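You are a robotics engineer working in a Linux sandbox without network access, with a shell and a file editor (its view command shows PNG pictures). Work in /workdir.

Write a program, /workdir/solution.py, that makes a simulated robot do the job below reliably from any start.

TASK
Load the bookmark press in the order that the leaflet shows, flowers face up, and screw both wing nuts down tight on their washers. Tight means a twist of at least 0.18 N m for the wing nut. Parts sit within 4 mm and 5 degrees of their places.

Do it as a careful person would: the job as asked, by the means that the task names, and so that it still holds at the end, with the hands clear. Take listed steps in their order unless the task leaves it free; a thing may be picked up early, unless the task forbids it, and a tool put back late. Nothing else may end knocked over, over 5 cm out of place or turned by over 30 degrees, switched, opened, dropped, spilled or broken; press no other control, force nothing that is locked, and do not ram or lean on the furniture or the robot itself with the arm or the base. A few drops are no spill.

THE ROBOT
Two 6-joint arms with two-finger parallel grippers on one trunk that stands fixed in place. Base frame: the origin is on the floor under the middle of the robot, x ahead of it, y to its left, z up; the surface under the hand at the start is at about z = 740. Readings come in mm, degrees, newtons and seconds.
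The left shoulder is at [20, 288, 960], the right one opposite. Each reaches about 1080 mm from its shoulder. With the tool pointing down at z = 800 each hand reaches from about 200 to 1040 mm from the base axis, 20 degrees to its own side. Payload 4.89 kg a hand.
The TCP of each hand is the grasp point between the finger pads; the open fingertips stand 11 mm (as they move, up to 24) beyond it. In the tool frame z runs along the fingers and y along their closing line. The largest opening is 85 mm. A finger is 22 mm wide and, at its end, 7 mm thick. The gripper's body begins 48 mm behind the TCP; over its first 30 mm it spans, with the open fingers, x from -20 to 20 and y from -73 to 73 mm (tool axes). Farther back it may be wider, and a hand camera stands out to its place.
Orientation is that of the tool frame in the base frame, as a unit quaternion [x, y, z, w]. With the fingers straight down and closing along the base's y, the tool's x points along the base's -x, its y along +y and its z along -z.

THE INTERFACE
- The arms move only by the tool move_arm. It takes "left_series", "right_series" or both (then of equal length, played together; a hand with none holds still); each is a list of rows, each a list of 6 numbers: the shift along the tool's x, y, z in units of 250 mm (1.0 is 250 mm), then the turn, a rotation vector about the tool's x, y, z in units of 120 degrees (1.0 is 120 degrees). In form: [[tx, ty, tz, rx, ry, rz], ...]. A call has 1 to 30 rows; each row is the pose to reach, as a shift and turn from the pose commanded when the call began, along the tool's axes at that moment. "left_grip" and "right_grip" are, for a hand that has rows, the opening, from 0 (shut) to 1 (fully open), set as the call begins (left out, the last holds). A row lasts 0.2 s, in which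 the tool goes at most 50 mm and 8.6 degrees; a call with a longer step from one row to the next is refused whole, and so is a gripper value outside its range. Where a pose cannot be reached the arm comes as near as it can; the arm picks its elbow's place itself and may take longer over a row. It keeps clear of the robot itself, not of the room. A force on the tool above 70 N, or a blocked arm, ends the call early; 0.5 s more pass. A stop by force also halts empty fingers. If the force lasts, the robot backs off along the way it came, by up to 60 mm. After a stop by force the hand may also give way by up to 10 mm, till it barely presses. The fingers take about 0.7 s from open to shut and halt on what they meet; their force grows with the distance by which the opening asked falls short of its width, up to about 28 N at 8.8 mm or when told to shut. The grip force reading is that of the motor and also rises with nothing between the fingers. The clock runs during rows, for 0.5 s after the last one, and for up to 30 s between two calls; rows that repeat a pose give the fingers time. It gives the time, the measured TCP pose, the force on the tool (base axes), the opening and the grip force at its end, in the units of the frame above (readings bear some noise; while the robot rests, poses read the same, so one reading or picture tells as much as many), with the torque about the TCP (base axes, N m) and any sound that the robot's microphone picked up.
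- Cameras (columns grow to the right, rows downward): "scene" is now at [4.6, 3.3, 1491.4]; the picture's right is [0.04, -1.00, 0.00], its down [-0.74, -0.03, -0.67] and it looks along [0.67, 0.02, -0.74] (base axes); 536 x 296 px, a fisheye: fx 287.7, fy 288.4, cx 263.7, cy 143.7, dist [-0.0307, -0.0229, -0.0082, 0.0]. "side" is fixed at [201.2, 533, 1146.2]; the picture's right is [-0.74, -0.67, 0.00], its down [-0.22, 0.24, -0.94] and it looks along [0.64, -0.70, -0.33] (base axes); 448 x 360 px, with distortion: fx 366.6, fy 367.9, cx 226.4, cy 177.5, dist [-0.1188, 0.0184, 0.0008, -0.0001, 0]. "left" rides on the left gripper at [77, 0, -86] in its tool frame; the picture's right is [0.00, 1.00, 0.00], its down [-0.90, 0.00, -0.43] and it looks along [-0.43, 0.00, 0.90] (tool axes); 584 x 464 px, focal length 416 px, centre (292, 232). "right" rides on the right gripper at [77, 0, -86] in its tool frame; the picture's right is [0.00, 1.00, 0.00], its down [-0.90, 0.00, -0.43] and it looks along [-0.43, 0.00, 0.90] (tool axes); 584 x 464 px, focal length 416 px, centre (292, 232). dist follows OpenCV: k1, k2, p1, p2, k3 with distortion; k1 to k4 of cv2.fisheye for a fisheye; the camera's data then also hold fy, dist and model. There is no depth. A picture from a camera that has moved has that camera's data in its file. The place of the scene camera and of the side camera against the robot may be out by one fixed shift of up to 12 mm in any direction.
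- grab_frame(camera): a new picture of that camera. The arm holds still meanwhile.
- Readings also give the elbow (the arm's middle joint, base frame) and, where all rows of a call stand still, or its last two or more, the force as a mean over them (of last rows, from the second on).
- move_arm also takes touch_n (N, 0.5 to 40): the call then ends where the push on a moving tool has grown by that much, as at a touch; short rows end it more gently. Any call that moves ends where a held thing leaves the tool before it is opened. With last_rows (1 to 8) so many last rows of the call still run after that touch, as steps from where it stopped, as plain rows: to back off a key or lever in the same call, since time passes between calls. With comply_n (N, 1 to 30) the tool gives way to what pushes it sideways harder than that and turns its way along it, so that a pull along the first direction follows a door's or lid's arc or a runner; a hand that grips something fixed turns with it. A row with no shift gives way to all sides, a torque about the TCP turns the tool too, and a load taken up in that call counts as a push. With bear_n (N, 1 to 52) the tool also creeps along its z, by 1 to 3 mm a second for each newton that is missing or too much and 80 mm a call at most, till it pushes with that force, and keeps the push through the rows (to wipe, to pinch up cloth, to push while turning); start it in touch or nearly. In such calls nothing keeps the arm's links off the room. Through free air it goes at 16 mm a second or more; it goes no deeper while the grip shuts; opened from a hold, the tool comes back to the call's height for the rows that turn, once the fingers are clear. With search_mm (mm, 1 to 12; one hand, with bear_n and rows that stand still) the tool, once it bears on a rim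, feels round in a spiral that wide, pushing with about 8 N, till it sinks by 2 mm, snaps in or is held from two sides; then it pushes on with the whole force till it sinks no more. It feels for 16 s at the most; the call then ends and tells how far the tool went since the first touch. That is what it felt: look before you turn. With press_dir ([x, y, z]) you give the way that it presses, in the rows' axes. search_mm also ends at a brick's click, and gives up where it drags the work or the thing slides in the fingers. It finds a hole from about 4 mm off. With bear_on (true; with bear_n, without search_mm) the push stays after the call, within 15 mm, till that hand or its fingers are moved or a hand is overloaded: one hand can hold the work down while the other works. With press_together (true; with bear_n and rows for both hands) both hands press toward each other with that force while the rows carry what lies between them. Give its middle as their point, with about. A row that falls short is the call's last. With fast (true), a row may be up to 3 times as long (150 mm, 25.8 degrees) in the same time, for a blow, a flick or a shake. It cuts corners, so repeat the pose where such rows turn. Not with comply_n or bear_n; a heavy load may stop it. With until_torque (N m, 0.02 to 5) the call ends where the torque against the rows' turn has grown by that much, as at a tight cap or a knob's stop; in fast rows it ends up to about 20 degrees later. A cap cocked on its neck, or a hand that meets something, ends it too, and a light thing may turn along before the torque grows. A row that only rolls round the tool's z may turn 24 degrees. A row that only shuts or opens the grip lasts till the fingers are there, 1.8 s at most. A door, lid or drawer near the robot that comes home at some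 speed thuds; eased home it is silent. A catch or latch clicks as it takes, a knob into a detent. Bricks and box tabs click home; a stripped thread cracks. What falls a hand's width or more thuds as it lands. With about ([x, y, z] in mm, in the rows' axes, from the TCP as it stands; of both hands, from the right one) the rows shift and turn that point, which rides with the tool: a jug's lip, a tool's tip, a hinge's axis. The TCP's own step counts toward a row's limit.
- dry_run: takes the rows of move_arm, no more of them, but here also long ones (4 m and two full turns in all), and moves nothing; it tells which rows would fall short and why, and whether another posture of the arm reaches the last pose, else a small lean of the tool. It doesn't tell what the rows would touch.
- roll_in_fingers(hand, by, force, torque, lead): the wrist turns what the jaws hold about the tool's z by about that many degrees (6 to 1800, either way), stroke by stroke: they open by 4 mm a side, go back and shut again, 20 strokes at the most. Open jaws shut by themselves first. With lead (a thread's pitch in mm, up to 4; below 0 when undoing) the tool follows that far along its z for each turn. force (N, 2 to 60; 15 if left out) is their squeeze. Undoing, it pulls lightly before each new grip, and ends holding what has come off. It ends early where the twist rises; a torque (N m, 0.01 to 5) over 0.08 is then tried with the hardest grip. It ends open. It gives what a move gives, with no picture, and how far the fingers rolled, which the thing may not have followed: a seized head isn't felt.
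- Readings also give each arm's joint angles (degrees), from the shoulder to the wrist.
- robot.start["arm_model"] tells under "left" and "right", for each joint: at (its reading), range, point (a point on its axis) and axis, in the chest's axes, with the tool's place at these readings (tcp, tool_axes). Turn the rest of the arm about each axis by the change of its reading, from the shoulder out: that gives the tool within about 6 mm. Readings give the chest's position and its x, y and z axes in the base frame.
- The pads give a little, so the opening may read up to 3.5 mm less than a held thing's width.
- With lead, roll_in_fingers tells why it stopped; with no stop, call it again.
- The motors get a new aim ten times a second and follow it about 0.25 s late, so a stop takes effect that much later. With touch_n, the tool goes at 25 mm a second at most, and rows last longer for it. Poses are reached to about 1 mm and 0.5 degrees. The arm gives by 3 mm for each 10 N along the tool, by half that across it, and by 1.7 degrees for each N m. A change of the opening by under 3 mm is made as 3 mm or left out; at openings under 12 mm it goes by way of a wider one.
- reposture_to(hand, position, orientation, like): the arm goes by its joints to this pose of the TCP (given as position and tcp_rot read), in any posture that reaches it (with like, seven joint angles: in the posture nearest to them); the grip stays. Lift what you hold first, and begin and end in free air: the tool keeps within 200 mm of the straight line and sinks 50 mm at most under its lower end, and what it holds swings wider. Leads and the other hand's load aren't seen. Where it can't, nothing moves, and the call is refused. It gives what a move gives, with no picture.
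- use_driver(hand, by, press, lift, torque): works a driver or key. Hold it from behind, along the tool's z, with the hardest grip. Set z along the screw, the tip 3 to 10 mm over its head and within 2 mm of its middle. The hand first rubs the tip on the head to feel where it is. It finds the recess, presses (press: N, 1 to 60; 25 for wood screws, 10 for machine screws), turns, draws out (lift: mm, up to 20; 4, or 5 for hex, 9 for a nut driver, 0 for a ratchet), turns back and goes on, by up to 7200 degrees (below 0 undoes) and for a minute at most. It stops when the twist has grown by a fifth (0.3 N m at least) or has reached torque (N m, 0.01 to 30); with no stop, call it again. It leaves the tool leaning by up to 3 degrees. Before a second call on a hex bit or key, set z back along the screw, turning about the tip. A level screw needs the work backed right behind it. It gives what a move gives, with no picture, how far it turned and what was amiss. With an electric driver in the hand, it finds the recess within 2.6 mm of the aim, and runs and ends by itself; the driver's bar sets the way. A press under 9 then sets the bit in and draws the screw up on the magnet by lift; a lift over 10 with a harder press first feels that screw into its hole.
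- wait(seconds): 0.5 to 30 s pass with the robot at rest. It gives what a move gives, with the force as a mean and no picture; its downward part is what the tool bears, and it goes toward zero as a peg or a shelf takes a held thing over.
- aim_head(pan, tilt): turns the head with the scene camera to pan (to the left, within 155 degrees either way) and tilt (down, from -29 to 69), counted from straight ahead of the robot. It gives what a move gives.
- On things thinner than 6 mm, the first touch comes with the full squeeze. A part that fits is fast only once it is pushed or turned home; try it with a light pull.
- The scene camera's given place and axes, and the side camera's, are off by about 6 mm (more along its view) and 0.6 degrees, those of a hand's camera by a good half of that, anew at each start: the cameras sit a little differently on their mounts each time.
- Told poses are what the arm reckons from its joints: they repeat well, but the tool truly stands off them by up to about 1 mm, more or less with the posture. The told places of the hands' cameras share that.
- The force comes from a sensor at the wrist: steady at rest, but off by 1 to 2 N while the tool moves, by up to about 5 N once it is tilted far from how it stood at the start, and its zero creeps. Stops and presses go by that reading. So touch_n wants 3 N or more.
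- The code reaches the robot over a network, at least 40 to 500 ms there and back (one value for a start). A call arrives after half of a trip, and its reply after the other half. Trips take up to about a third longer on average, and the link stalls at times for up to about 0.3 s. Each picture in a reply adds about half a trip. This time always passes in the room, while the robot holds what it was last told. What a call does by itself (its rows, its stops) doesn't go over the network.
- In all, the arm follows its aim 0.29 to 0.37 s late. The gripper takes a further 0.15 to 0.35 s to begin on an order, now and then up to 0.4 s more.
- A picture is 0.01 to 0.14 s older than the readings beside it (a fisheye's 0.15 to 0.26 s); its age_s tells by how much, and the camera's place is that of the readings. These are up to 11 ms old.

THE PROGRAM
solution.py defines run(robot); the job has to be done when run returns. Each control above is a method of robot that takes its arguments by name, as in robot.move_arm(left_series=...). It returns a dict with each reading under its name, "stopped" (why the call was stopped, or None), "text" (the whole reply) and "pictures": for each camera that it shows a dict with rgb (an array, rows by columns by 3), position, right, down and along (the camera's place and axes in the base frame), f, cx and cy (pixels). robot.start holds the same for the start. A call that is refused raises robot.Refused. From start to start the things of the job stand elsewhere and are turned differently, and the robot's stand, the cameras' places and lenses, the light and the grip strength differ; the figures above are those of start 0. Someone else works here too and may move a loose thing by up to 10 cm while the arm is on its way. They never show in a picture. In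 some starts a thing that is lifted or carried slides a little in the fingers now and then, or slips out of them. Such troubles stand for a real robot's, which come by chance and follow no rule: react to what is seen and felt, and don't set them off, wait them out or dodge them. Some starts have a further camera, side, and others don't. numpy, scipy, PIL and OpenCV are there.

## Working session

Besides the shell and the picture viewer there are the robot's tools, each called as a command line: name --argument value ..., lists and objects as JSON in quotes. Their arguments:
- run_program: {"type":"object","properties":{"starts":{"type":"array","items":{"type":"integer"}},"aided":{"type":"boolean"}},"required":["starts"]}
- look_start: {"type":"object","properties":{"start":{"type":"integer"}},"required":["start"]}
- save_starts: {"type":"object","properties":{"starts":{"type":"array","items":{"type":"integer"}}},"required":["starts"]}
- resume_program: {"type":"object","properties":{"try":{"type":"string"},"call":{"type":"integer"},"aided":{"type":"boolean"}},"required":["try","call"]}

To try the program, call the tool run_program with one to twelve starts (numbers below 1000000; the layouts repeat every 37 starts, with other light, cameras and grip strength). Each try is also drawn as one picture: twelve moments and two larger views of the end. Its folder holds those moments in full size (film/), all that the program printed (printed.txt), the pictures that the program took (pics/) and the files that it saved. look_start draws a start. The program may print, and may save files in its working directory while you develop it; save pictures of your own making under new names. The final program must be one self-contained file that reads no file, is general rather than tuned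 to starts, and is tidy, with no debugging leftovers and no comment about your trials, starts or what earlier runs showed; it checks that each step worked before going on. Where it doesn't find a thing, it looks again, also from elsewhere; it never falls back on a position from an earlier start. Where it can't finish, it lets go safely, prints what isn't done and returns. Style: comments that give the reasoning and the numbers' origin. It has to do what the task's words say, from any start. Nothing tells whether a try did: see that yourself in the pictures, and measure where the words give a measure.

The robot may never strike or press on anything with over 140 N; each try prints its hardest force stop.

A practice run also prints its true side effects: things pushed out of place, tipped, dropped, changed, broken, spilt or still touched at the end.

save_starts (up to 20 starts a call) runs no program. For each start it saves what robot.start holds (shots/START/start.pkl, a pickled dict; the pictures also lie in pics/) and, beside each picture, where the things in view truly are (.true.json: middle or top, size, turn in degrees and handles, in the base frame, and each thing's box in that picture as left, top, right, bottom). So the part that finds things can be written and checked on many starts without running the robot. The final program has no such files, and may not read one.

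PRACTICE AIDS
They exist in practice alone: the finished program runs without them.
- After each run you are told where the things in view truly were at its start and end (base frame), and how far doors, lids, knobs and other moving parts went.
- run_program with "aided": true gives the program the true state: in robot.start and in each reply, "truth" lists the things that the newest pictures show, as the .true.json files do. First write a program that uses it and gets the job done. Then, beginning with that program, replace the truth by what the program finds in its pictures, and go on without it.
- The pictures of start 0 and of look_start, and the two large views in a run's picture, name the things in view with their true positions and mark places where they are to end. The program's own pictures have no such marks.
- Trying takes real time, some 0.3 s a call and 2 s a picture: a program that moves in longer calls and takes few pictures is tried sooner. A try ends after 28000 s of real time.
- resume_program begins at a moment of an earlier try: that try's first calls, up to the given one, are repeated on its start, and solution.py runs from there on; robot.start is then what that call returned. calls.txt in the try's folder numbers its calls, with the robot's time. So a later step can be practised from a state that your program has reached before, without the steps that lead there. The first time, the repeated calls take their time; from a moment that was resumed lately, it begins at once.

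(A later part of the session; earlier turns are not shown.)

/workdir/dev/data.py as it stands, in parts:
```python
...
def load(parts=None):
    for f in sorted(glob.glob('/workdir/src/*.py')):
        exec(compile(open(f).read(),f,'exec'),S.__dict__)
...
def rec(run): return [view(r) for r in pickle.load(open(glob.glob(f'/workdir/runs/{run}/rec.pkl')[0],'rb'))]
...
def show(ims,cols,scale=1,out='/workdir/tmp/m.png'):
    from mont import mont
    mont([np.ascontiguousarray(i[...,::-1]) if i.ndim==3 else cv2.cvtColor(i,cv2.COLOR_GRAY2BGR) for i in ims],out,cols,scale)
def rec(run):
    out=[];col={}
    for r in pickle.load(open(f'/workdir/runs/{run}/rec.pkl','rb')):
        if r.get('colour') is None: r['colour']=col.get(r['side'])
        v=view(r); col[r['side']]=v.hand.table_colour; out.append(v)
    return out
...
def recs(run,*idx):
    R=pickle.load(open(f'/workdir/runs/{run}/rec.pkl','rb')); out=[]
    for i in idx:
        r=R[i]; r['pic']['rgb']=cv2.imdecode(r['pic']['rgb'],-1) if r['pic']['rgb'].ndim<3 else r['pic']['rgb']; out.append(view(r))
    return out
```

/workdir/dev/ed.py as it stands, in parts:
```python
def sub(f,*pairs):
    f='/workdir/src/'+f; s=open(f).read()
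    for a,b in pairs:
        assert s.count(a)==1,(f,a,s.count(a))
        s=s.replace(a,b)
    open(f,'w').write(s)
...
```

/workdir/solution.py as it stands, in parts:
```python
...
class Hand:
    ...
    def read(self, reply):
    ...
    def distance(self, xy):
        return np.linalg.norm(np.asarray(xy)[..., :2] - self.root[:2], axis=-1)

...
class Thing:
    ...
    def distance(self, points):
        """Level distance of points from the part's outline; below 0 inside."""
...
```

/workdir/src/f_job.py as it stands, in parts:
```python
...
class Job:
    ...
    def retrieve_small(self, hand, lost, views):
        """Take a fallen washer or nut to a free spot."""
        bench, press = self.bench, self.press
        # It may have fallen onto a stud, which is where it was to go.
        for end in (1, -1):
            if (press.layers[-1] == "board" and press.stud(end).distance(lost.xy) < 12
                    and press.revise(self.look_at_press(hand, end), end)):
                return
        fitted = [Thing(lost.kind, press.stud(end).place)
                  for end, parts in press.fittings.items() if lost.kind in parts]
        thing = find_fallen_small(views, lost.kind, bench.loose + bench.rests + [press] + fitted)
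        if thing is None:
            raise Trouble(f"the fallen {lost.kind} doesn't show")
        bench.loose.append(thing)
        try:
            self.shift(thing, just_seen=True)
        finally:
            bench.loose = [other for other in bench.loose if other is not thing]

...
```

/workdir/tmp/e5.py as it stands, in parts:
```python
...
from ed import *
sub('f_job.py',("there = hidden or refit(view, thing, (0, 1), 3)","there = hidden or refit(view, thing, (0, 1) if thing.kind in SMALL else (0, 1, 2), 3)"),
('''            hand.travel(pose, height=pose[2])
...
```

```bash
cd /workdir; grep -n "DROP\|>> fallen\|STEP\|stock" runs/041_start143/log.txt | cut -c1-170; python - <<'E'
import sys; sys.path.insert(0,'dev')
from data import *
run='041_start143'
R=pickle.load(open(f'runs/{run}/rec.pkl','rb')); idx=[i for i,r in enumerate(R) if r['name']=='retrieve']
idx=idx[::3][:9]+idx[-3:]
a=recs(run,*idx)
show([v.rgb for v in a],4,0.66)
print(idx)
E
```

```text
1:   >> STEP 0 put on a washer
54:   >> DROP washer [ 662.77 -259.96  809.      0.11    0.23   -4.01]
57:   >> STEP 23 look over the table
76:   >> fallen 0.5531817718236507 [ 664.   -252.73  740.2     0.      0.      0.  ]
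141:   >> stock [ 703.   -152.28  740.4     0.      0.   -109.95] board [('washer', 755, -50), ('washer', 661, -14), ('nut', 758, -253), ('nut', 646, -65)]
142:   >> STEP 63 put on a washer
197:   >> DROP washer [ 663.45 -192.08  829.     -0.03   -0.11   34.08]
200:   >> STEP 87 look over the table
219:   >> fallen 0.6509215789696132 [ 651.41 -241.15  740.2     0.      0.      0.  ]
235:   >> STEP 102 look over the table
254:   >> fallen 0.33842636480940685 [ 628.19 -226.79  740.2     0.      0.      0.  ]
315:   >> stock [ 708.5  -151.29  740.4     0.      0.   -105.17] board [('washer', 658, -14), ('washer', 756, -50), ('nut', 646, -65), ('nut', 758, -253)]
316:   >> STEP 140 put on a washer
384:   >> DROP washer [ 689.69 -222.76  828.1     0.04    0.11   39.26]
387:   >> STEP 171 look over the table
451:   >> stock [ 708.35 -151.04  740.4     0.      0.   -105.18] board [('washer', 756, -50), ('nut', 758, -253), ('nut', 646, -65)]
452:   >> STEP 200 put on a washer
508:   >> STEP 223 put on a wing nut
558:   >> DROP nut [ 676.8  -269.39  810.3     0.15    0.16  109.7 ]
561:   >> STEP 245 look over the table
580:   >> fallen 0.6931027902320287 [ 680.4  -255.43  740.2     0.      0.    -71.34]
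643:   >> stock [ 710.26 -151.14  740.4     0.      0.   -104.96] board [('nut', 664, -13), ('nut', 646, -65)]
644:   >> STEP 284 put on a wing nut
697:   >> DROP nut [ 679.88 -255.89  830.6     0.17    0.29  109.95]
700:   >> STEP 307 look over the table
728:   >> fallen 0.08213342341401571 [ 709.55 -290.42  740.2     0.      0.    -49.82]
805:   >> stock [ 709.59 -151.08  740.4     0.      0.   -104.73] board [('nut', 634, -86), ('nut', 664, -13)]
806:   >> STEP 355 put on a wing nut
852:   >> DROP nut [ 689.41 -222.66  830.      0.15    0.16  109.79]
855:   >> STEP 375 look over the table
923:   >> stock [ 709.21 -150.79  740.4     0.      0.   -105.17] board [('nut', 664, -14)]
924:   >> STEP 404 tighten a wing nut
1085:   >> STEP 473 put on a wing nut
1130:   >> DROP nut [739.23 -48.73 830.3   -0.24   0.12 109.79]
1133:   >> STEP 493 look over the table
1161:   >> fallen inf None
1162:   >> STEP 504 look over the table
1184:   >> fallen inf None
1185:   >> STEP 512 look over the table
1208:   >> fallen inf None
1209:   >> STEP 520 look over the table
1232:   >> fallen inf None
1233:   >> STEP 529 look over the table
1256:   >> fallen inf None
1257:   >> STEP 537 look over the table
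1294:   >> stock [ 708.28 -151.84  740.4     0.      0.   -106.12] board []
1331:   >> stock [ 710.63 -150.14  740.4     0.      0.   -105.71] board []
1368:   >> stock [ 710.89 -152.06  740.4     0.      0.   -105.87] board [('nut', 1114, -46)]
1369:   >> STEP 591 put on a wing nut
1370:   >> STEP 591 look over the table
1407:   >> stock [ 708.32 -151.78  740.4     0.      0.   -106.06] board []
1444:   >> stock [ 710.64 -150.12  740.4     0.      0.   -105.71] board [('nut', 1054, -61)]
1445:   >> STEP 627 put on a wing nut
1446:   >> STEP 627 look over the table
1483:   >> stock [ 708.3  -151.83  740.4     0.      0.   -106.1 ] board [('nut', 1094, -295)]
1484:   >> STEP 645 put on a wing nut
1485:   >> STEP 645 look over the table
1522:   >> stock [ 708.3  -151.78  740.4     0.      0.   -106.08] board [('nut', 1109, -329)]
1523:   >> STEP 663 put on a wing nut
1524:   >> STEP 663 look over the table
1561:   >> stock [ 708.32 -151.59  740.4     0.      0.   -106.11] board []
1598:   >> stock [ 710.42 -150.02  740.4     0.      0.   -105.7 ] board []
1635:   >> stock [ 710.58 -152.18  740.4     0.      0.   -105.84] board []
1636:   >> STEP 717 put on a wing nut
1637:   >> STEP 717 look over the table
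1674:   >> stock [ 708.51 -151.57  740.4     0.      0.   -106.13] board [('nut', 1115, -25)]
1675:   >> STEP 735 put on a wing nut
1676:   >> STEP 735 look over the table
1713:   >> stock [ 712.31 -149.31  740.4     0.      0.   -105.68] board []
1750:   >> stock [ 710.51 -150.22  740.4     0.      0.   -105.73] board [('nut', 1123, -30)]
1751:   >> STEP 771 put on a wing nut
1752:   >> STEP 771 look over the table
[3, 18, 22, 37, 56, 71, 87, 104, 108, 120, 121, 122]
```

View /workdir/tmp/m.png

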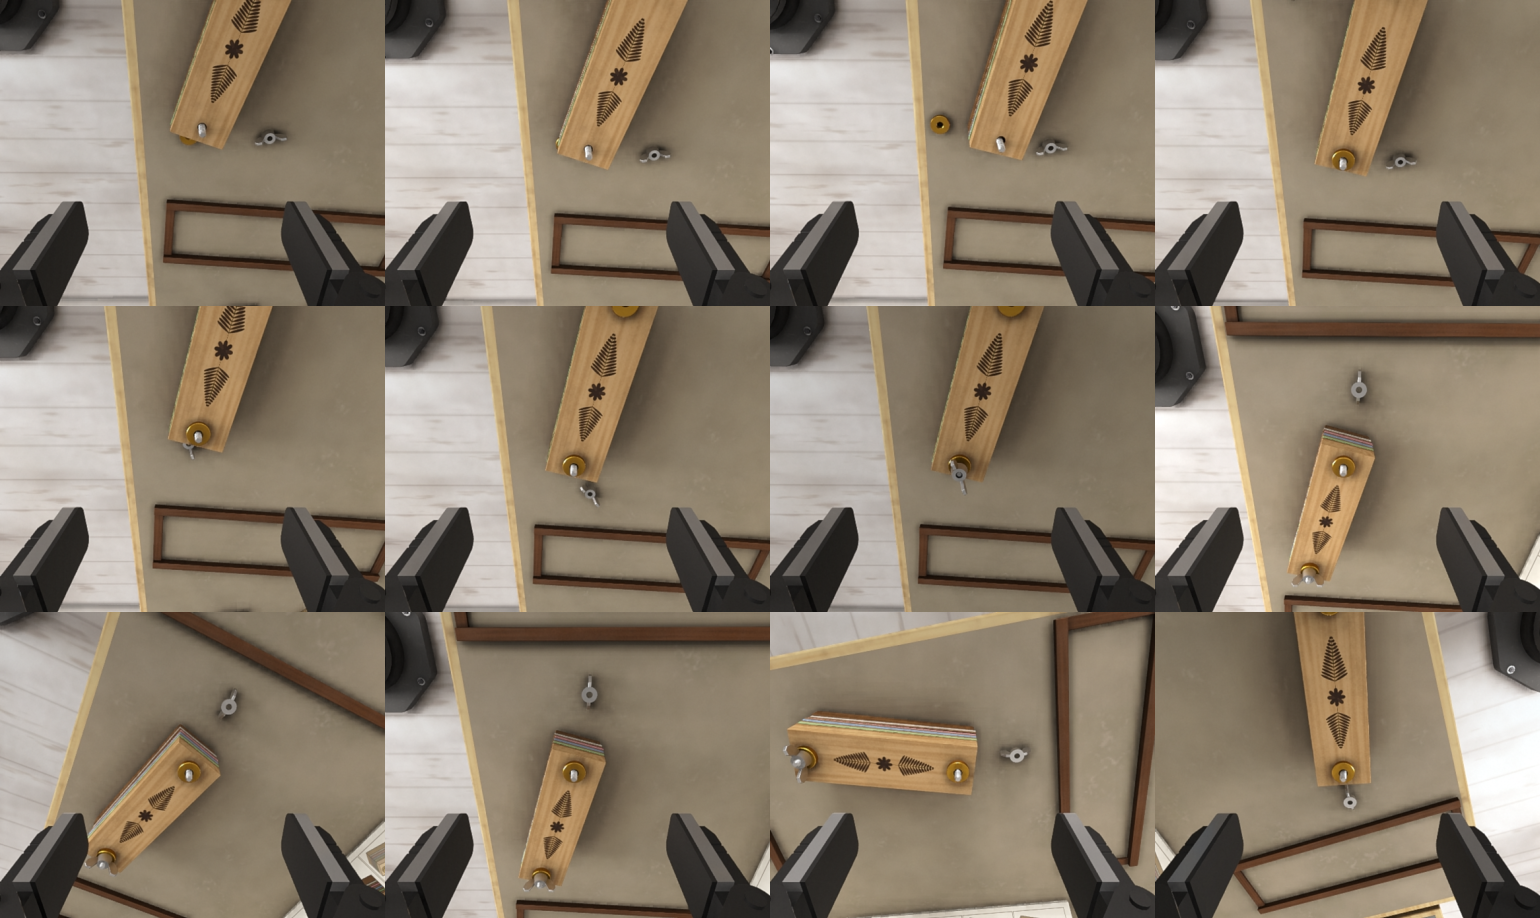

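```bash
cd /workdir && python - <<'E'
import sys; sys.path.insert(0,'dev')
from ed import *
sub('f_job.py',('''        """Take a fallen washer or nut to a free spot."""
''','''        """Take a fallen washer or nut to a free spot, unless it has fallen on one."""
'''),('''        bench.loose.append(thing)
        try:
''','''        if thing.z < hand.table + 1 and press.distance(thing.xy) > 45:
            return
        bench.loose.append(thing)
        try:
'''))
E
python dev/final.py; rm -rf tmp/src_042; cp -r src tmp/src_042; cp solution.py tmp/clean_042.py
```

```text
2116 lines; long: []
used once: ['run'] []
unused in touch_table ['self']
unused in calibrate ['self']
unused in check_hold ['self']
unused in release ['self']
unused in lower ['self']
unused in turn_nut ['self']
undefined: set()
```

run_program --starts '[160,161,162,163,164,165,166,167,168,169,170,171]'

```text
start 160: the program ran to its end; ended at 1630 s after 796 calls; force stops 0; side effects: none; picture: runs/042_start160/film.png
truly, at the start (base frame, mm): press base middle [823.0, -89.0, 781.0], turned -83.0 degrees; white blotter middle [831.0, 149.0, 751.0], turned -87.0 degrees; cover card middle [916.0, 152.0, 751.0], turned -89.0 degrees; pink blotter middle [696.0, -312.0, 751.0], turned -90.0 degrees; cover card middle [781.0, -311.0, 751.0], turned -88.0 degrees; blue blotter middle [866.0, -310.0, 751.0], turned -88.0 degrees; cover card middle [951.0, -309.0, 751.0], turned -90.0 degrees; green blotter middle [661.0, 143.0, 751.0], turned -89.0 degrees; cover card middle [746.0, 146.0, 751.0], turned -87.0 degrees; top board middle [954.0, -57.0, 747.0], turned -94.0 degrees; thick washer middle [973.0, 68.0, 743.0], turned 30.0 degrees; thick washer middle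 [638.0, -120.0, 743.0], turned 91.0 degrees; wing nut middle [713.0, -71.0, 749.0], turned -24.0 degrees; wing nut middle [736.0, -142.0, 749.0], turned 0.0 degrees; batten rest middle [828.0, -311.0, 744.0], turned -89.0 degrees; viola seed tin middle [758.0, -550.0, 748.0], turned -82.0 degrees
truly, at the end (base frame, mm): press base middle [764.0, -86.0, 781.0], turned -90.0 degrees; white blotter middle [764.0, -86.0, 758.0], turned -90.0 degrees; cover card middle [764.0, -86.0, 786.0], turned -90.0 degrees; pink blotter middle [764.0, -87.0, 766.0], turned -90.0 degrees; cover card middle [764.0, -86.0, 762.0], turned -90.0 degrees; blue blotter middle [764.0, -87.0, 774.0], turned -90.0 degrees; cover card middle [764.0, -87.0, 778.0], turned -90.0 degrees; green blotter middle [764.0, -86.0, 782.0], turned -90.0 degrees; cover card middle [764.0, -87.0, 770.0], turned -90.0 degrees; top board middle [764.0, -87.0, 795.0], turned -90.0 degrees; thick washer middle [764.0, -13.0, 804.0], turned 35.0 degrees; thick washer middle [764.0, -159.0, 805.0], turned 67.0 degrees; wing nut middle [764.0, -13.0, 817.0], turned 166.0 degrees; wing nut middle [763.0, -159.0, 817.0], turned -136.0 degrees; viola seed tin middle [758.0, -550.0, 748.0], turned -82.0 degrees; batten rest middle [794.0, 148.0, 744.0], turned -88.0 degrees
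truly, parts that move: green mailer left inner wall turns from 90 (shut) to 0 (open) degrees: 0 at the start, 0 to 0 on the way, 0 at the end
The leaflet's order: base, white, card, pink, card, blue, card, green, card, board
While trying to put on layer 4 (card): stopped in row 5 (left hand): the held thing left the tool; the commanded pose is now the measured one
While trying to put on layer 5 (blue): the blue doesn't sit in the fingers as it should
While trying to put on a wing nut: stopped in row 3 (right hand): the held thing left the tool; the commanded pose is now the measured one
The job is done.

start 161: the program ran to its end; ended at 1187 s after 601 calls; force stops 0; side effects: none; picture: runs/042_start161/film.png
truly, at the start (base frame, mm): press base middle [807.0, -122.0, 781.0], turned -66.0 degrees; white blotter middle [843.0, 105.0, 751.0], turned -89.0 degrees; cover card middle [928.0, 105.0, 751.0], turned -91.0 degrees; pink blotter middle [685.0, -404.0, 751.0], turned -85.0 degrees; cover card middle [770.0, -396.0, 751.0], turned -83.0 degrees; blue blotter middle [854.0, -388.0, 751.0], turned -83.0 degrees; cover card middle [939.0, -379.0, 751.0], turned -85.0 degrees; green blotter middle [673.0, 105.0, 751.0], turned -91.0 degrees; cover card middle [758.0, 105.0, 751.0], turned -89.0 degrees; top board middle [936.0, -133.0, 747.0], turned -81.0 degrees; thick washer middle [737.0, -264.0, 743.0], turned -53.0 degrees; thick washer middle [698.0, -130.0, 743.0], turned 156.0 degrees; wing nut middle [638.0, -152.0, 749.0], turned -45.0 degrees; wing nut middle [658.0, -86.0, 749.0], turned -171.0 degrees; viola seed tin middle [758.0, -600.0, 748.0], turned -82.0 degrees; batten rest middle [805.0, 105.0, 744.0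], turned -90.0 degrees
truly, at the end (base frame, mm): press base middle [781.0, -116.0, 781.0], turned -91.0 degrees; white blotter middle [781.0, -116.0, 758.0], turned -91.0 degrees; cover card middle [781.0, -117.0, 786.0], turned -91.0 degrees; pink blotter middle [782.0, -115.0, 766.0], turned -90.0 degrees; cover card middle [780.0, -115.0, 762.0], turned -90.0 degrees; blue blotter middle [781.0, -115.0, 774.0], turned -90.0 degrees; cover card middle [781.0, -116.0, 778.0], turned -90.0 degrees; green blotter middle [781.0, -116.0, 782.0], turned -91.0 degrees; cover card middle [781.0, -116.0, 770.0], turned -90.0 degrees; top board middle [781.0, -116.0, 795.0], turned -90.0 degrees; thick washer middle [780.0, -189.0, 804.0], turned -56.0 degrees; thick washer middle [781.0, -43.0, 804.0], turned 154.0 degrees; wing nut middle [780.0, -189.0, 817.0], turned -158.0 degrees; wing nut middle [782.0, -43.0, 817.0], turned 26.0 degrees; viola seed tin middle [758.0, -600.0, 748.0], turned -82.0 degrees; batten rest middle [805.0, 105.0, 744.0], turned -90.0 degrees
The leaflet's order: base, white, card, pink, card, blue, card, green, card, board
The job is done.

start 162: the program ran to its end; ended at 1144 s after 581 calls; force stops 0; side effects: none; picture: runs/042_start162/film.png
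truly, at the start (base frame, mm): press base middle [786.0, -87.0, 781.0], turned -44.0 degrees; white blotter middle [829.0, 114.0, 751.0], turned -86.0 degrees; cover card middle [914.0, 119.0, 751.0], turned -88.0 degrees; pink blotter middle [659.0, -386.0, 751.0], turned -93.0 degrees; cover card middle [744.0, -389.0, 751.0], turned -91.0 degrees; blue blotter middle [829.0, -391.0, 751.0], turned -91.0 degrees; cover card middle [914.0, -393.0, 751.0], turned -93.0 degrees; green blotter middle [660.0, 104.0, 751.0], turned -88.0 degrees; cover card middle [744.0, 109.0, 751.0], turned -86.0 degrees; top board middle [911.0, -201.0, 747.0], turned -89.0 degrees; thick washer middle [652.0, -134.0, 743.0], turned 19.0 degrees; thick washer middle [679.0, -263.0, 743.0], turned 121.0 degrees; wing nut middle [661.0, -18.0, 749.0], turned 164.0 degrees; wing nut middle [719.0, -205.0, 749.0], turned 147.0 degrees; batten rest middle [791.0, -390.0, 744.0], turned -92.0 degrees; batten rest middle [792.0, 112.0, 744.0], turned -87.0 degrees
truly, at the end (base frame, mm): press base middle [794.0, -92.0, 781.0], turned -91.0 degrees; white blotter middle [794.0, -93.0, 758.0], turned -91.0 degrees; cover card middle [794.0, -92.0, 786.0], turned -90.0 degrees; pink blotter middle [795.0, -93.0, 766.0], turned -91.0 degrees; cover card middle [795.0, -93.0, 762.0], turned -91.0 degrees; blue blotter middle [794.0, -92.0, 774.0], turned -90.0 degrees; cover card middle [794.0, -93.0, 778.0], turned -90.0 degrees; green blotter middle [794.0, -92.0, 782.0], turned -90.0 degrees; cover card middle [794.0, -92.0, 770.0], turned -90.0 degrees; top board middle [794.0, -92.0, 794.0], turned -90.0 degrees; thick washer middle [794.0, -20.0, 804.0], turned 17.0 degrees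; thick washer middle [794.0, -165.0, 804.0], turned 67.0 degrees; wing nut middle [795.0, -19.0, 817.0], turned -73.0 degrees; wing nut middle [793.0, -165.0, 817.0], turned -7.0 degrees; viola seed tin middle [758.0, -600.0, 748.0], turned -82.0 degrees; batten rest middle [791.0, -390.0, 744.0], turned -92.0 degrees
The leaflet's order: base, white, card, pink, card, blue, card, green, card, board
The job is done.

start 163: the program ran to its end; ended at 1313 s after 635 calls; force stops 0; side effects: none; picture: runs/042_start163/film.png
truly, at the start (base frame, mm): press base middle [852.0, -150.0, 781.0], turned -90.0 degrees; white blotter middle [857.0, 122.0, 751.0], turned -90.0 degrees; cover card middle [942.0, 121.0, 751.0], turned -92.0 degrees; pink blotter middle [678.0, -356.0, 751.0], turned -100.0 degrees; cover card middle [762.0, -370.0, 751.0], turned -98.0 degrees; blue blotter middle [846.0, -383.0, 751.0], turned -98.0 degrees; cover card middle [930.0, -397.0, 751.0], turned -100.0 degrees; green blotter middle [687.0, 124.0, 751.0], turned -92.0 degrees; cover card middle [772.0, 123.0, 751.0], turned -90.0 degrees; top board middle [977.0, -101.0, 747.0], turned -96.0 degrees; thick washer middle [772.0, -23.0, 743.0], turned 119.0 degrees; thick washer middle [689.0, -142.0, 743.0], turned -108.0 degrees; wing nut middle [726.0, -233.0, 749.0], turned 15.0 degrees; wing nut middle [733.0, -155.0, 749.0], turned 100.0 degrees; batten rest middle [819.0, 122.0, 744.0], turned -91.0 degrees; viola seed tin middle [758.0, -600.0, 748.0], turned -82.0 degrees
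truly, at the end (base frame, mm): press base middle [732.0, -87.0, 781.0], turned -71.0 degrees; white blotter middle [732.0, -87.0, 758.0], turned -71.0 degrees; cover card middle [731.0, -87.0, 786.0], turned -71.0 degrees; pink blotter middle [732.0, -86.0, 766.0], turned -71.0 degrees; cover card middle [732.0, -86.0, 762.0], turned -71.0 degrees; blue blotter middle [731.0, -87.0, 774.0], turned -71.0 degrees; cover card middle [731.0, -87.0, 778.0], turned -71.0 degrees; green blotter middle [731.0, -87.0, 782.0], turned -71.0 degrees; cover card middle [731.0, -87.0, 770.0], turned -71.0 degrees; top board middle [731.0, -87.0, 795.0], turned -71.0 degrees; thick washer middle [708.0, -17.0, 804.0], turned 97.0 degrees; thick washer middle [755.0, -155.0, 804.0], turned -121.0 degrees; wing nut middle [756.0, -156.0, 817.0], turned 126.0 degrees; wing nut middle [709.0, -18.0, 817.0], turned -13.0 degrees; viola seed tin middle [758.0, -600.0, 748.0], turned -82.0 degrees; batten rest middle [809.0, -377.0, 744.0], turned -99.0 degrees
The leaflet's order: base, white, card, pink, card, blue, card, green, card, board
The job is done.

start 164: the program ran to its end; ended at 1278 s after 621 calls; force stops 0; side effects: none; picture: runs/042_start164/film.png
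truly, at the start (base frame, mm): press base middle [789.0, -100.0, 781.0], turned -88.0 degrees; white blotter middle [842.0, 134.0, 751.0], turned -99.0 degrees; cover card middle [926.0, 119.0, 751.0], turned -101.0 degrees; pink blotter middle [665.0, -352.0, 751.0], turned -88.0 degrees; cover card middle [750.0, -347.0, 751.0], turned -86.0 degrees; blue blotter middle [835.0, -343.0, 751.0], turned -86.0 degrees; cover card middle [920.0, -339.0, 751.0], turned -88.0 degrees; green blotter middle [675.0, 163.0, 751.0], turned -101.0 degrees; cover card middle [758.0, 149.0, 751.0], turned -99.0 degrees; top board middle [902.0, -86.0, 747.0], turned -94.0 degrees; thick washer middle [680.0, -79.0, 743.0], turned -84.0 degrees; thick washer middle [977.0, -114.0, 743.0], turned 172.0 degrees; wing nut middle [678.0, -26.0, 749.0], turned -132.0 degrees; wing nut middle [720.0, -226.0, 749.0], turned -166.0 degrees; batten rest middle [805.0, 140.0, 744.0], turned -100.0 degrees
truly, at the end (base frame, mm): press base middle [789.0, -100.0, 781.0], turned -89.0 degrees; white blotter middle [790.0, -100.0, 758.0], turned -89.0 degrees; cover card middle [789.0, -100.0, 786.0], turned -88.0 degrees; pink blotter middle [790.0, -100.0, 766.0], turned -89.0 degrees; cover card middle [789.0, -100.0, 762.0], turned -89.0 degrees; blue blotter middle [789.0, -100.0, 774.0], turned -88.0 degrees; cover card middle [789.0, -100.0, 778.0], turned -88.0 degrees; green blotter middle [789.0, -99.0, 782.0], turned -88.0 degrees; cover card middle [789.0, -101.0, 770.0], turned -88.0 degrees; top board middle [789.0, -100.0, 795.0], turned -88.0 degrees; thick washer middle [787.0, -27.0, 804.0], turned -133.0 degrees; thick washer middle [791.0, -173.0, 804.0], turned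 178.0 degrees; wing nut middle [787.0, -27.0, 817.0], turned -36.0 degrees; wing nut middle [790.0, -173.0, 817.0], turned 0.0 degrees; viola seed tin middle [758.0, -550.0, 748.0], turned -82.0 degrees; green mailer left inner wall middle [748.0, -669.0, 741.0], turned to 0.0 degrees (shut 90.0, open 0.0)
truly, parts that move: green mailer left inner wall turns from 90 (shut) to 0 (open) degrees: 0 at the start, 0 to 0 on the way, 0 at the end
The leaflet's order: base, white, card, pink, card, blue, card, green, card, board
While trying to put on a wing nut: the nut has been moved
The job is done.

start 165: the program ran to its end; ended at 1644 s after 798 calls; force stops 0; side effects: none; picture: runs/042_start165/film.png
truly, at the start (base frame, mm): press base middle [840.0, -115.0, 781.0], turned -93.0 degrees; white blotter middle [878.0, 145.0, 751.0], turned -96.0 degrees; cover card middle [962.0, 135.0, 751.0], turned -98.0 degrees; pink blotter middle [724.0, -392.0, 751.0], turned -76.0 degrees; cover card middle [806.0, -370.0, 751.0], turned -74.0 degrees; blue blotter middle [888.0, -348.0, 751.0], turned -74.0 degrees; cover card middle [970.0, -325.0, 751.0], turned -76.0 degrees; green blotter middle [709.0, 166.0, 751.0], turned -98.0 degrees; cover card middle [793.0, 156.0, 751.0], turned -96.0 degrees; top board middle [964.0, -102.0, 747.0], turned -91.0 degrees; thick washer middle [722.0, -59.0, 743.0], turned -118.0 degrees; thick washer middle [685.0, -201.0, 743.0], turned 82.0 degrees; wing nut middle [793.0, 13.0, 749.0], turned 163.0 degrees; wing nut middle [741.0, -197.0, 749.0], turned 21.0 degrees; batten rest middle [841.0, 150.0, 744.0], turned -97.0 degrees
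truly, at the end (base frame, mm): press base middle [778.0, -114.0, 781.0], turned -92.0 degrees; white blotter middle [778.0, -115.0, 758.0], turned -91.0 degrees; cover card middle [778.0, -115.0, 786.0], turned -91.0 degrees; pink blotter middle [777.0, -115.0, 766.0], turned -91.0 degrees; cover card middle [778.0, -115.0, 762.0], turned -91.0 degrees; blue blotter middle [778.0, -114.0, 774.0], turned -91.0 degrees; cover card middle [778.0, -114.0, 778.0], turned -91.0 degrees; green blotter middle [778.0, -114.0, 782.0], turned -91.0 degrees; cover card middle [778.0, -114.0, 770.0], turned -91.0 degrees; top board middle [778.0, -114.0, 794.0], turned -91.0 degrees; thick washer middle [780.0, -41.0, 804.0], turned -114.0 degrees; thick washer middle [777.0, -187.0, 804.0], turned 83.0 degrees; wing nut middle [780.0, -41.0, 817.0], turned -87.0 degrees; wing nut middle [776.0, -187.0, 817.0], turned 144.0 degrees; viola seed tin middle [808.0, -550.0, 748.0], turned -82.0 degrees; batten rest middle [841.0, 150.0, 744.0], turned -97.0 degrees
truly, parts that move: green mailer left front ear turns from 90 (shut) to 0 (open) degrees: -0 at the start, -0 to -0 on the way, -0 at the end
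The leaflet's order: base, white, card, pink, card, blue, card, green, card, board
While trying to bring the press within both hands' reach: the nut has been moved
While trying to put on layer 3 (pink): stopped in row 5 (right hand): the held thing left the tool; the commanded pose is now the measured one
While trying to put on a washer: stopped in row 5 (right hand): the held thing left the tool; the commanded pose is now the measured one
While trying to put on a wing nut: stopped in row 2 (right hand): the held thing left the tool; the commanded pose is now the measured one
The job is done.

start 166: the program ran to its end; ended at 1235 s after 639 calls; force stops 0; side effects: none; picture: runs/042_start166/film.png
truly, at the start (base frame, mm): press base middle [665.0, -60.0, 781.0], turned -88.0 degrees; white blotter middle [847.0, 147.0, 751.0], turned -89.0 degrees; cover card middle [932.0, 147.0, 751.0], turned -91.0 degrees; pink blotter middle [666.0, -268.0, 751.0], turned -95.0 degrees; cover card middle [751.0, -274.0, 751.0], turned -93.0 degrees; blue blotter middle [836.0, -280.0, 751.0], turned -93.0 degrees; cover card middle [921.0, -286.0, 751.0], turned -95.0 degrees; green blotter middle [677.0, 148.0, 751.0], turned -91.0 degrees; cover card middle [762.0, 147.0, 751.0], turned -89.0 degrees; top board middle [892.0, -80.0, 747.0], turned 80.0 degrees; thick washer middle [929.0, 48.0, 743.0], turned -147.0 degrees; thick washer middle [811.0, -140.0, 743.0], turned 161.0 degrees; wing nut middle [758.0, -71.0, 749.0], turned -85.0 degrees; wing nut middle [755.0, -135.0, 749.0], turned 166.0 degrees; batten rest middle [810.0, 147.0, 744.0], turned -90.0 degrees; viola seed tin middle [758.0, -550.0, 748.0], turned -82.0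 degrees
truly, at the end (base frame, mm): press base middle [664.0, -60.0, 781.0], turned -90.0 degrees; white blotter middle [664.0, -60.0, 758.0], turned -89.0 degrees; cover card middle [664.0, -61.0, 786.0], turned -90.0 degrees; pink blotter middle [664.0, -60.0, 766.0], turned -89.0 degrees; cover card middle [664.0, -60.0, 762.0], turned -89.0 degrees; blue blotter middle [664.0, -59.0, 774.0], turned -90.0 degrees; cover card middle [664.0, -59.0, 778.0], turned -90.0 degrees; green blotter middle [664.0, -60.0, 782.0], turned -90.0 degrees; cover card middle [664.0, -60.0, 770.0], turned -90.0 degrees; top board middle [664.0, -60.0, 794.0], turned 90.0 degrees; thick washer middle [664.0, 13.0, 804.0], turned -151.0 degrees; thick washer middle [666.0, -133.0, 804.0], turned 158.0 degrees; wing nut middle [663.0, 13.0, 817.0], turned 112.0 degrees; wing nut middle [665.0, -133.0, 817.0], turned -11.0 degrees; viola seed tin middle [758.0, -550.0, 748.0], turned -82.0 degrees; green mailer left inner wall middle [748.0, -669.0, 741.0], turned to 0.0 degrees (shut 90.0, open 0.0)
truly, parts that move: green mailer left inner wall turns from 90 (shut) to 0 (open) degrees: 0 at the start, 0 to 0 on the way, 0 at the end
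The leaflet's order: base, white, card, pink, card, blue, card, green, card, board
The job is done.

start 167: the program ran to its end; ended at 1272 s after 612 calls; force stops 0; side effects: none; picture: runs/042_start167/film.png
truly, at the start (base frame, mm): press base middle [769.0, -82.0, 781.0], turned -3.0 degrees; white blotter middle [888.0, 87.0, 751.0], turned -94.0 degrees; cover card middle [972.0, 79.0, 751.0], turned -96.0 degrees; pink blotter middle [669.0, -376.0, 751.0], turned -88.0 degrees; cover card middle [754.0, -372.0, 751.0], turned -86.0 degrees; blue blotter middle [839.0, -368.0, 751.0], turned -86.0 degrees; cover card middle [924.0, -364.0, 751.0], turned -88.0 degrees; green blotter middle [719.0, 103.0, 751.0], turned -96.0 degrees; cover card middle [803.0, 95.0, 751.0], turned -94.0 degrees; top board middle [937.0, -155.0, 747.0], turned -91.0 degrees; thick washer middle [638.0, 4.0, 743.0], turned -21.0 degrees; thick washer middle [731.0, -163.0, 743.0], turned 7.0 degrees; wing nut middle [764.0, -219.0, 749.0], turned -14.0 degrees; wing nut middle [635.0, -177.0, 749.0], turned -146.0 degrees; batten rest middle [802.0, -370.0, 744.0], turned -87.0 degrees; viola seed tin middle [758.0, -600.0, 748.0], turned -82.0 degrees
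truly, at the end (base frame, mm): press base middle [781.0, -111.0, 781.0], turned -81.0 degrees; white blotter middle [781.0, -111.0, 758.0], turned -81.0 degrees; cover card middle [780.0, -110.0, 786.0], turned -81.0 degrees; pink blotter middle [781.0, -111.0, 766.0], turned -81.0 degrees; cover card middle [781.0, -111.0, 762.0], turned -81.0 degrees; blue blotter middle [781.0, -111.0, 774.0], turned -81.0 degrees; cover card middle [780.0, -110.0, 778.0], turned -81.0 degrees; green blotter middle [781.0, -111.0, 782.0], turned -81.0 degrees; cover card middle [780.0, -111.0, 770.0], turned -81.0 degrees; top board middle [780.0, -111.0, 795.0], turned -81.0 degrees; thick washer middle [769.0, -40.0, 805.0], turned -122.0 degrees; thick washer middle [792.0, -183.0, 804.0], turned -43.0 degrees; wing nut middle [792.0, -183.0, 817.0], turned 164.0 degrees; wing nut middle [769.0, -39.0, 817.0], turned 53.0 degrees; viola seed tin middle [758.0, -600.0, 748.0], turned -82.0 degrees; batten rest middle [802.0, -370.0, 744.0], turned -87.0 degrees
The leaflet's order: base, white, card, pink, card, blue, card, green, card, board
The job is done.

start 168: the program ran to its end; ended at 1205 s after 611 calls; force stops 0; side effects: none; picture: runs/042_start168/film.png
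truly, at the start (base frame, mm): press base middle [833.0, -122.0, 781.0], turned -101.0 degrees; white blotter middle [869.0, 116.0, 751.0], turned -88.0 degrees; cover card middle [954.0, 118.0, 751.0], turned -90.0 degrees; pink blotter middle [714.0, -398.0, 751.0], turned -93.0 degrees; cover card middle [799.0, -402.0, 751.0], turned -91.0 degrees; blue blotter middle [884.0, -405.0, 751.0], turned -91.0 degrees; cover card middle [969.0, -409.0, 751.0], turned -93.0 degrees; green blotter middle [699.0, 112.0, 751.0], turned -90.0 degrees; cover card middle [784.0, 114.0, 751.0], turned -88.0 degrees; top board middle [938.0, -210.0, 747.0], turned -95.0 degrees; thick washer middle [759.0, -26.0, 743.0], turned 149.0 degrees; thick washer middle [699.0, -206.0, 743.0], turned -170.0 degrees; wing nut middle [727.0, -84.0, 749.0], turned 23.0 degrees; wing nut middle [641.0, -36.0, 749.0], turned -151.0 degrees; batten rest middle [832.0, 115.0, 744.0], turned -89.0 degrees; batten rest middle [846.0, -404.0, 744.0], turned -92.0 degrees
truly, at the end (base frame, mm): press base middle [755.0, -145.0, 781.0], turned -92.0 degrees; white blotter middle [756.0, -145.0, 758.0], turned -91.0 degrees; cover card middle [756.0, -144.0, 786.0], turned -92.0 degrees; pink blotter middle [756.0, -145.0, 766.0], turned -91.0 degrees; cover card middle [755.0, -145.0, 762.0], turned -91.0 degrees; blue blotter middle [756.0, -145.0, 774.0], turned -92.0 degrees; cover card middle [756.0, -145.0, 778.0], turned -92.0 degrees; green blotter middle [756.0, -145.0, 782.0], turned -92.0 degrees; cover card middle [756.0, -145.0, 770.0], turned -92.0 degrees; top board middle [756.0, -145.0, 794.0], turned -92.0 degrees; thick washer middle [758.0, -72.0, 804.0], turned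 91.0 degrees; thick washer middle [754.0, -217.0, 804.0], turned -169.0 degrees; wing nut middle [753.0, -218.0, 817.0], turned 136.0 degrees; wing nut middle [758.0, -72.0, 817.0], turned -73.0 degrees; viola seed tin middle [758.0, -600.0, 748.0], turned -82.0 degrees; batten rest middle [832.0, 115.0, 744.0], turned -89.0 degrees
truly, parts that move: green mailer left inner wall turns from 90 (shut) to 0 (open) degrees: 0 at the start, 0 to 0 on the way, 0 at the end
The leaflet's order: base, white, card, pink, card, blue, card, green, card, board
The job is done.

start 169: the program ran to its end; ended at 1395 s after 665 calls; force stops 0; side effects: none; picture: runs/042_start169/film.png
truly, at the start (base frame, mm): press base middle [840.0, -94.0, 781.0], turned -86.0 degrees; white blotter middle [843.0, 151.0, 751.0], turned -88.0 degrees; cover card middle [928.0, 153.0, 751.0], turned -90.0 degrees; pink blotter middle [664.0, -297.0, 751.0], turned -96.0 degrees; cover card middle [749.0, -305.0, 751.0], turned -94.0 degrees; blue blotter middle [833.0, -313.0, 751.0], turned -94.0 degrees; cover card middle [918.0, -321.0, 751.0], turned -96.0 degrees; green blotter middle [673.0, 149.0, 751.0], turned -90.0 degrees; cover card middle [758.0, 150.0, 751.0], turned -88.0 degrees; top board middle [921.0, -73.0, 747.0], turned -86.0 degrees; thick washer middle [666.0, -106.0, 743.0], turned 149.0 degrees; thick washer middle [805.0, 25.0, 743.0], turned 151.0 degrees; wing nut middle [761.0, -55.0, 749.0], turned -112.0 degrees; wing nut middle [937.0, -190.0, 749.0], turned -11.0 degrees; batten rest middle [806.0, 151.0, 744.0], turned -89.0 degrees; batten rest middle [796.0, -309.0, 744.0], turned -95.0 degrees
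truly, at the end (base frame, mm): press base middle [768.0, -92.0, 781.0], turned -91.0 degrees; white blotter middle [768.0, -93.0, 758.0], turned -90.0 degrees; cover card middle [768.0, -92.0, 786.0], turned -90.0 degrees; pink blotter middle [768.0, -92.0, 766.0], turned -90.0 degrees; cover card middle [768.0, -92.0, 762.0], turned -90.0 degrees; blue blotter middle [768.0, -93.0, 774.0], turned -90.0 degrees; cover card middle [768.0, -92.0, 778.0], turned -90.0 degrees; green blotter middle [768.0, -92.0, 782.0], turned -90.0 degrees; cover card middle [768.0, -92.0, 770.0], turned -90.0 degrees; top board middle [768.0, -92.0, 795.0], turned -90.0 degrees; thick washer middle [767.0, -165.0, 805.0], turned 145.0 degrees; thick washer middle [768.0, -19.0, 805.0], turned 156.0 degrees; wing nut middle [769.0, -19.0, 817.0], turned 30.0 degrees; wing nut middle [767.0, -165.0, 817.0], turned -177.0 degrees; viola seed tin middle [758.0, -550.0, 748.0], turned -82.0 degrees; batten rest middle [806.0, 151.0, 744.0], turned -89.0 degrees
truly, parts that move: green mailer left inner wall turns from 90 (shut) to 0 (open) degrees: 0 at the start, 0 to 0 on the way, 0 at the end
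The leaflet's order: base, white, card, pink, card, blue, card, green, card, board
While trying to put on layer 3 (pink): stopped in row 6 (right hand): the held thing left the tool; the commanded pose is now the measured one
While trying to put on a washer: stopped in row 4 (right hand): the held thing left the tool; the commanded pose is now the measured one
The job is done.

start 170: the program ran to its end; ended at 1351 s after 641 calls; force stops 0; side effects: none; picture: runs/042_start170/film.png
truly, at the start (base frame, mm): press base middle [849.0, -142.0, 781.0], turned -81.0 degrees; white blotter middle [835.0, 67.0, 751.0], turned -89.0 degrees; cover card middle [920.0, 67.0, 751.0], turned -91.0 degrees; pink blotter middle [721.0, -420.0, 751.0], turned -89.0 degrees; cover card middle [806.0, -417.0, 751.0], turned -87.0 degrees; blue blotter middle [891.0, -413.0, 751.0], turned -87.0 degrees; cover card middle [975.0, -410.0, 751.0], turned -89.0 degrees; green blotter middle [665.0, 67.0, 751.0], turned -91.0 degrees; cover card middle [750.0, 67.0, 751.0], turned -89.0 degrees; top board middle [960.0, -128.0, 747.0], turned -101.0 degrees; thick washer middle [698.0, -140.0, 743.0], turned -102.0 degrees; thick washer middle [714.0, -69.0, 743.0], turned 58.0 degrees; wing nut middle [706.0, -290.0, 749.0], turned -152.0 degrees; wing nut middle [771.0, -201.0, 749.0], turned -72.0 degrees; viola seed tin middle [758.0, -600.0, 748.0], turned -82.0 degrees; batten rest middle [797.0, 67.0, 744.0], turned -90.0 degrees
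truly, at the end (base frame, mm): press base middle [762.0, -133.0, 781.0], turned -101.0 degrees; white blotter middle [762.0, -133.0, 758.0], turned -101.0 degrees; cover card middle [762.0, -134.0, 786.0], turned -101.0 degrees; pink blotter middle [763.0, -133.0, 766.0], turned -101.0 degrees; cover card middle [762.0, -133.0, 762.0], turned -101.0 degrees; blue blotter middle [762.0, -133.0, 774.0], turned -101.0 degrees; cover card middle [762.0, -133.0, 778.0], turned -101.0 degrees; green blotter middle [762.0, -134.0, 782.0], turned -101.0 degrees; cover card middle [762.0, -133.0, 770.0], turned -101.0 degrees; top board middle [762.0, -134.0, 795.0], turned -101.0 degrees; thick washer middle [748.0, -204.0, 804.0], turned 175.0 degrees; thick washer middle [776.0, -62.0, 804.0], turned 58.0 degrees; wing nut middle [748.0, -205.0, 817.0], turned -35.0 degrees; wing nut middle [776.0, -61.0, 817.0], turned 157.0 degrees; viola seed tin middle [758.0, -600.0, 748.0], turned -82.0 degrees; batten rest middle [797.0, 67.0, 744.0], turned -90.0 degrees
The leaflet's order: base, white, card, pink, card, blue, card, green, card, board
The job is done.

start 171: the program ran to its end; ended at 1539 s after 706 calls; force stops 0; side effects: none; picture: runs/042_start171/film.png
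truly, at the start (base frame, mm): press base middle [835.0, -114.0, 781.0], turned -109.0 degrees; white blotter middle [839.0, 117.0, 751.0], turned -90.0 degrees; cover card middle [924.0, 116.0, 751.0], turned -92.0 degrees; pink blotter middle [658.0, -372.0, 751.0], turned -97.0 degrees; cover card middle [743.0, -381.0, 751.0], turned -95.0 degrees; blue blotter middle [827.0, -389.0, 751.0], turned -95.0 degrees; cover card middle [912.0, -398.0, 751.0], turned -97.0 degrees; green blotter middle [669.0, 119.0, 751.0], turned -92.0 degrees; cover card middle [754.0, 118.0, 751.0], turned -90.0 degrees; top board middle [948.0, -95.0, 747.0], turned -91.0 degrees; thick washer middle [852.0, -237.0, 743.0], turned -174.0 degrees; thick washer middle [930.0, -244.0, 743.0], turned -17.0 degrees; wing nut middle [745.0, -143.0, 749.0], turned -158.0 degrees; wing nut middle [722.0, -71.0, 749.0], turned -116.0 degrees; batten rest middle [801.0, 117.0, 744.0], turned -91.0 degrees
truly, at the end (base frame, mm): press base middle [661.0, -116.0, 781.0], turned -91.0 degrees; white blotter middle [661.0, -116.0, 758.0], turned -90.0 degrees; cover card middle [660.0, -115.0, 786.0], turned -90.0 degrees; pink blotter middle [661.0, -116.0, 766.0], turned -90.0 degrees; cover card middle [660.0, -116.0, 762.0], turned -90.0 degrees; blue blotter middle [660.0, -115.0, 774.0], turned -90.0 degrees; cover card middle [660.0, -115.0, 778.0], turned -90.0 degrees; green blotter middle [660.0, -116.0, 782.0], turned -90.0 degrees; cover card middle [660.0, -115.0, 770.0], turned -90.0 degrees; top board middle [660.0, -116.0, 794.0], turned -90.0 degrees; thick washer middle [660.0, -189.0, 804.0], turned 173.0 degrees; thick washer middle [662.0, -43.0, 804.0], turned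 -13.0 degrees; wing nut middle [659.0, -189.0, 817.0], turned -39.0 degrees; wing nut middle [662.0, -43.0, 817.0], turned -84.0 degrees; viola seed tin middle [758.0, -600.0, 748.0], turned -82.0 degrees; batten rest middle [790.0, -385.0, 744.0], turned -96.0 degrees
The leaflet's order: base, white, card, pink, card, blue, card, green, card, board
While trying to put on a wing nut: the nut has been moved
The job is done.
```

```bash
cd /workdir && cmp solution.py tmp/clean_042.py && echo same && wc -l solution.py && python -c "import ast;ast.parse(open('solution.py').read());print('ok')" && grep -nE "open\(|truth|pickle|imwrite|\.save\(|start [0-9]+|trial" solution.py | head -20; ls runs | tail -14
```

```text
same
2115 solution.py
ok
040_start159
041_start143
042_start160
042_start161
042_start162
042_start163
042_start164
042_start165
042_start166
042_start167
042_start168
042_start169
042_start170
042_start171
```

View /workdir/runs/042_start171/film.png

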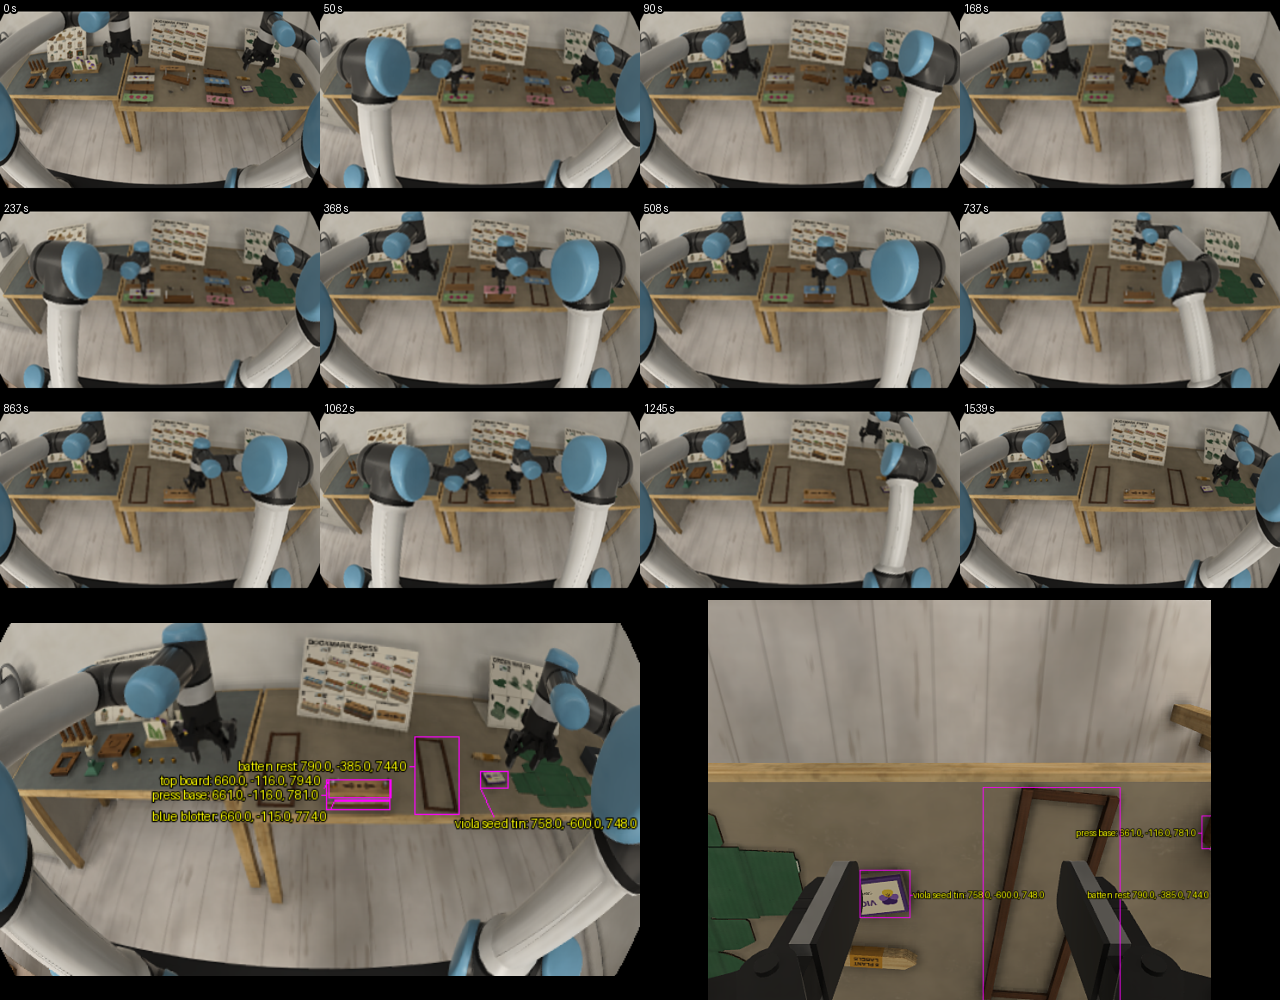

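```bash
cd /workdir && for d in runs/042_start*; do echo "== $d"; grep -iE "tight|N m|done|slip|moved|press" $d/printed.txt | cut -c1-170; done | head -150; ls runs/042_start171
```

```text
== runs/042_start160
The job is done.
== runs/042_start161
The job is done.
== runs/042_start162
The job is done.
== runs/042_start163
The job is done.
== runs/042_start164
While trying to put on a wing nut: the nut has been moved
The job is done.
== runs/042_start165
While trying to bring the press within both hands' reach: the nut has been moved
The job is done.
== runs/042_start166
The job is done.
== runs/042_start167
The job is done.
== runs/042_start168
The job is done.
== runs/042_start169
The job is done.
== runs/042_start170
The job is done.
== runs/042_start171
While trying to put on a wing nut: the nut has been moved
The job is done.
calls.txt
film
film.png
pics
printed.txt
solution.py
```

```bash
cd /workdir && grep -nE "TIGHT|0\.18|until_torque|roll_in_fingers" solution.py | cut -c1-190
```

```text
2040:               and hand.roll(hand.aim[3] - last_yaw, 12, until_torque=0.2, **push)):
```

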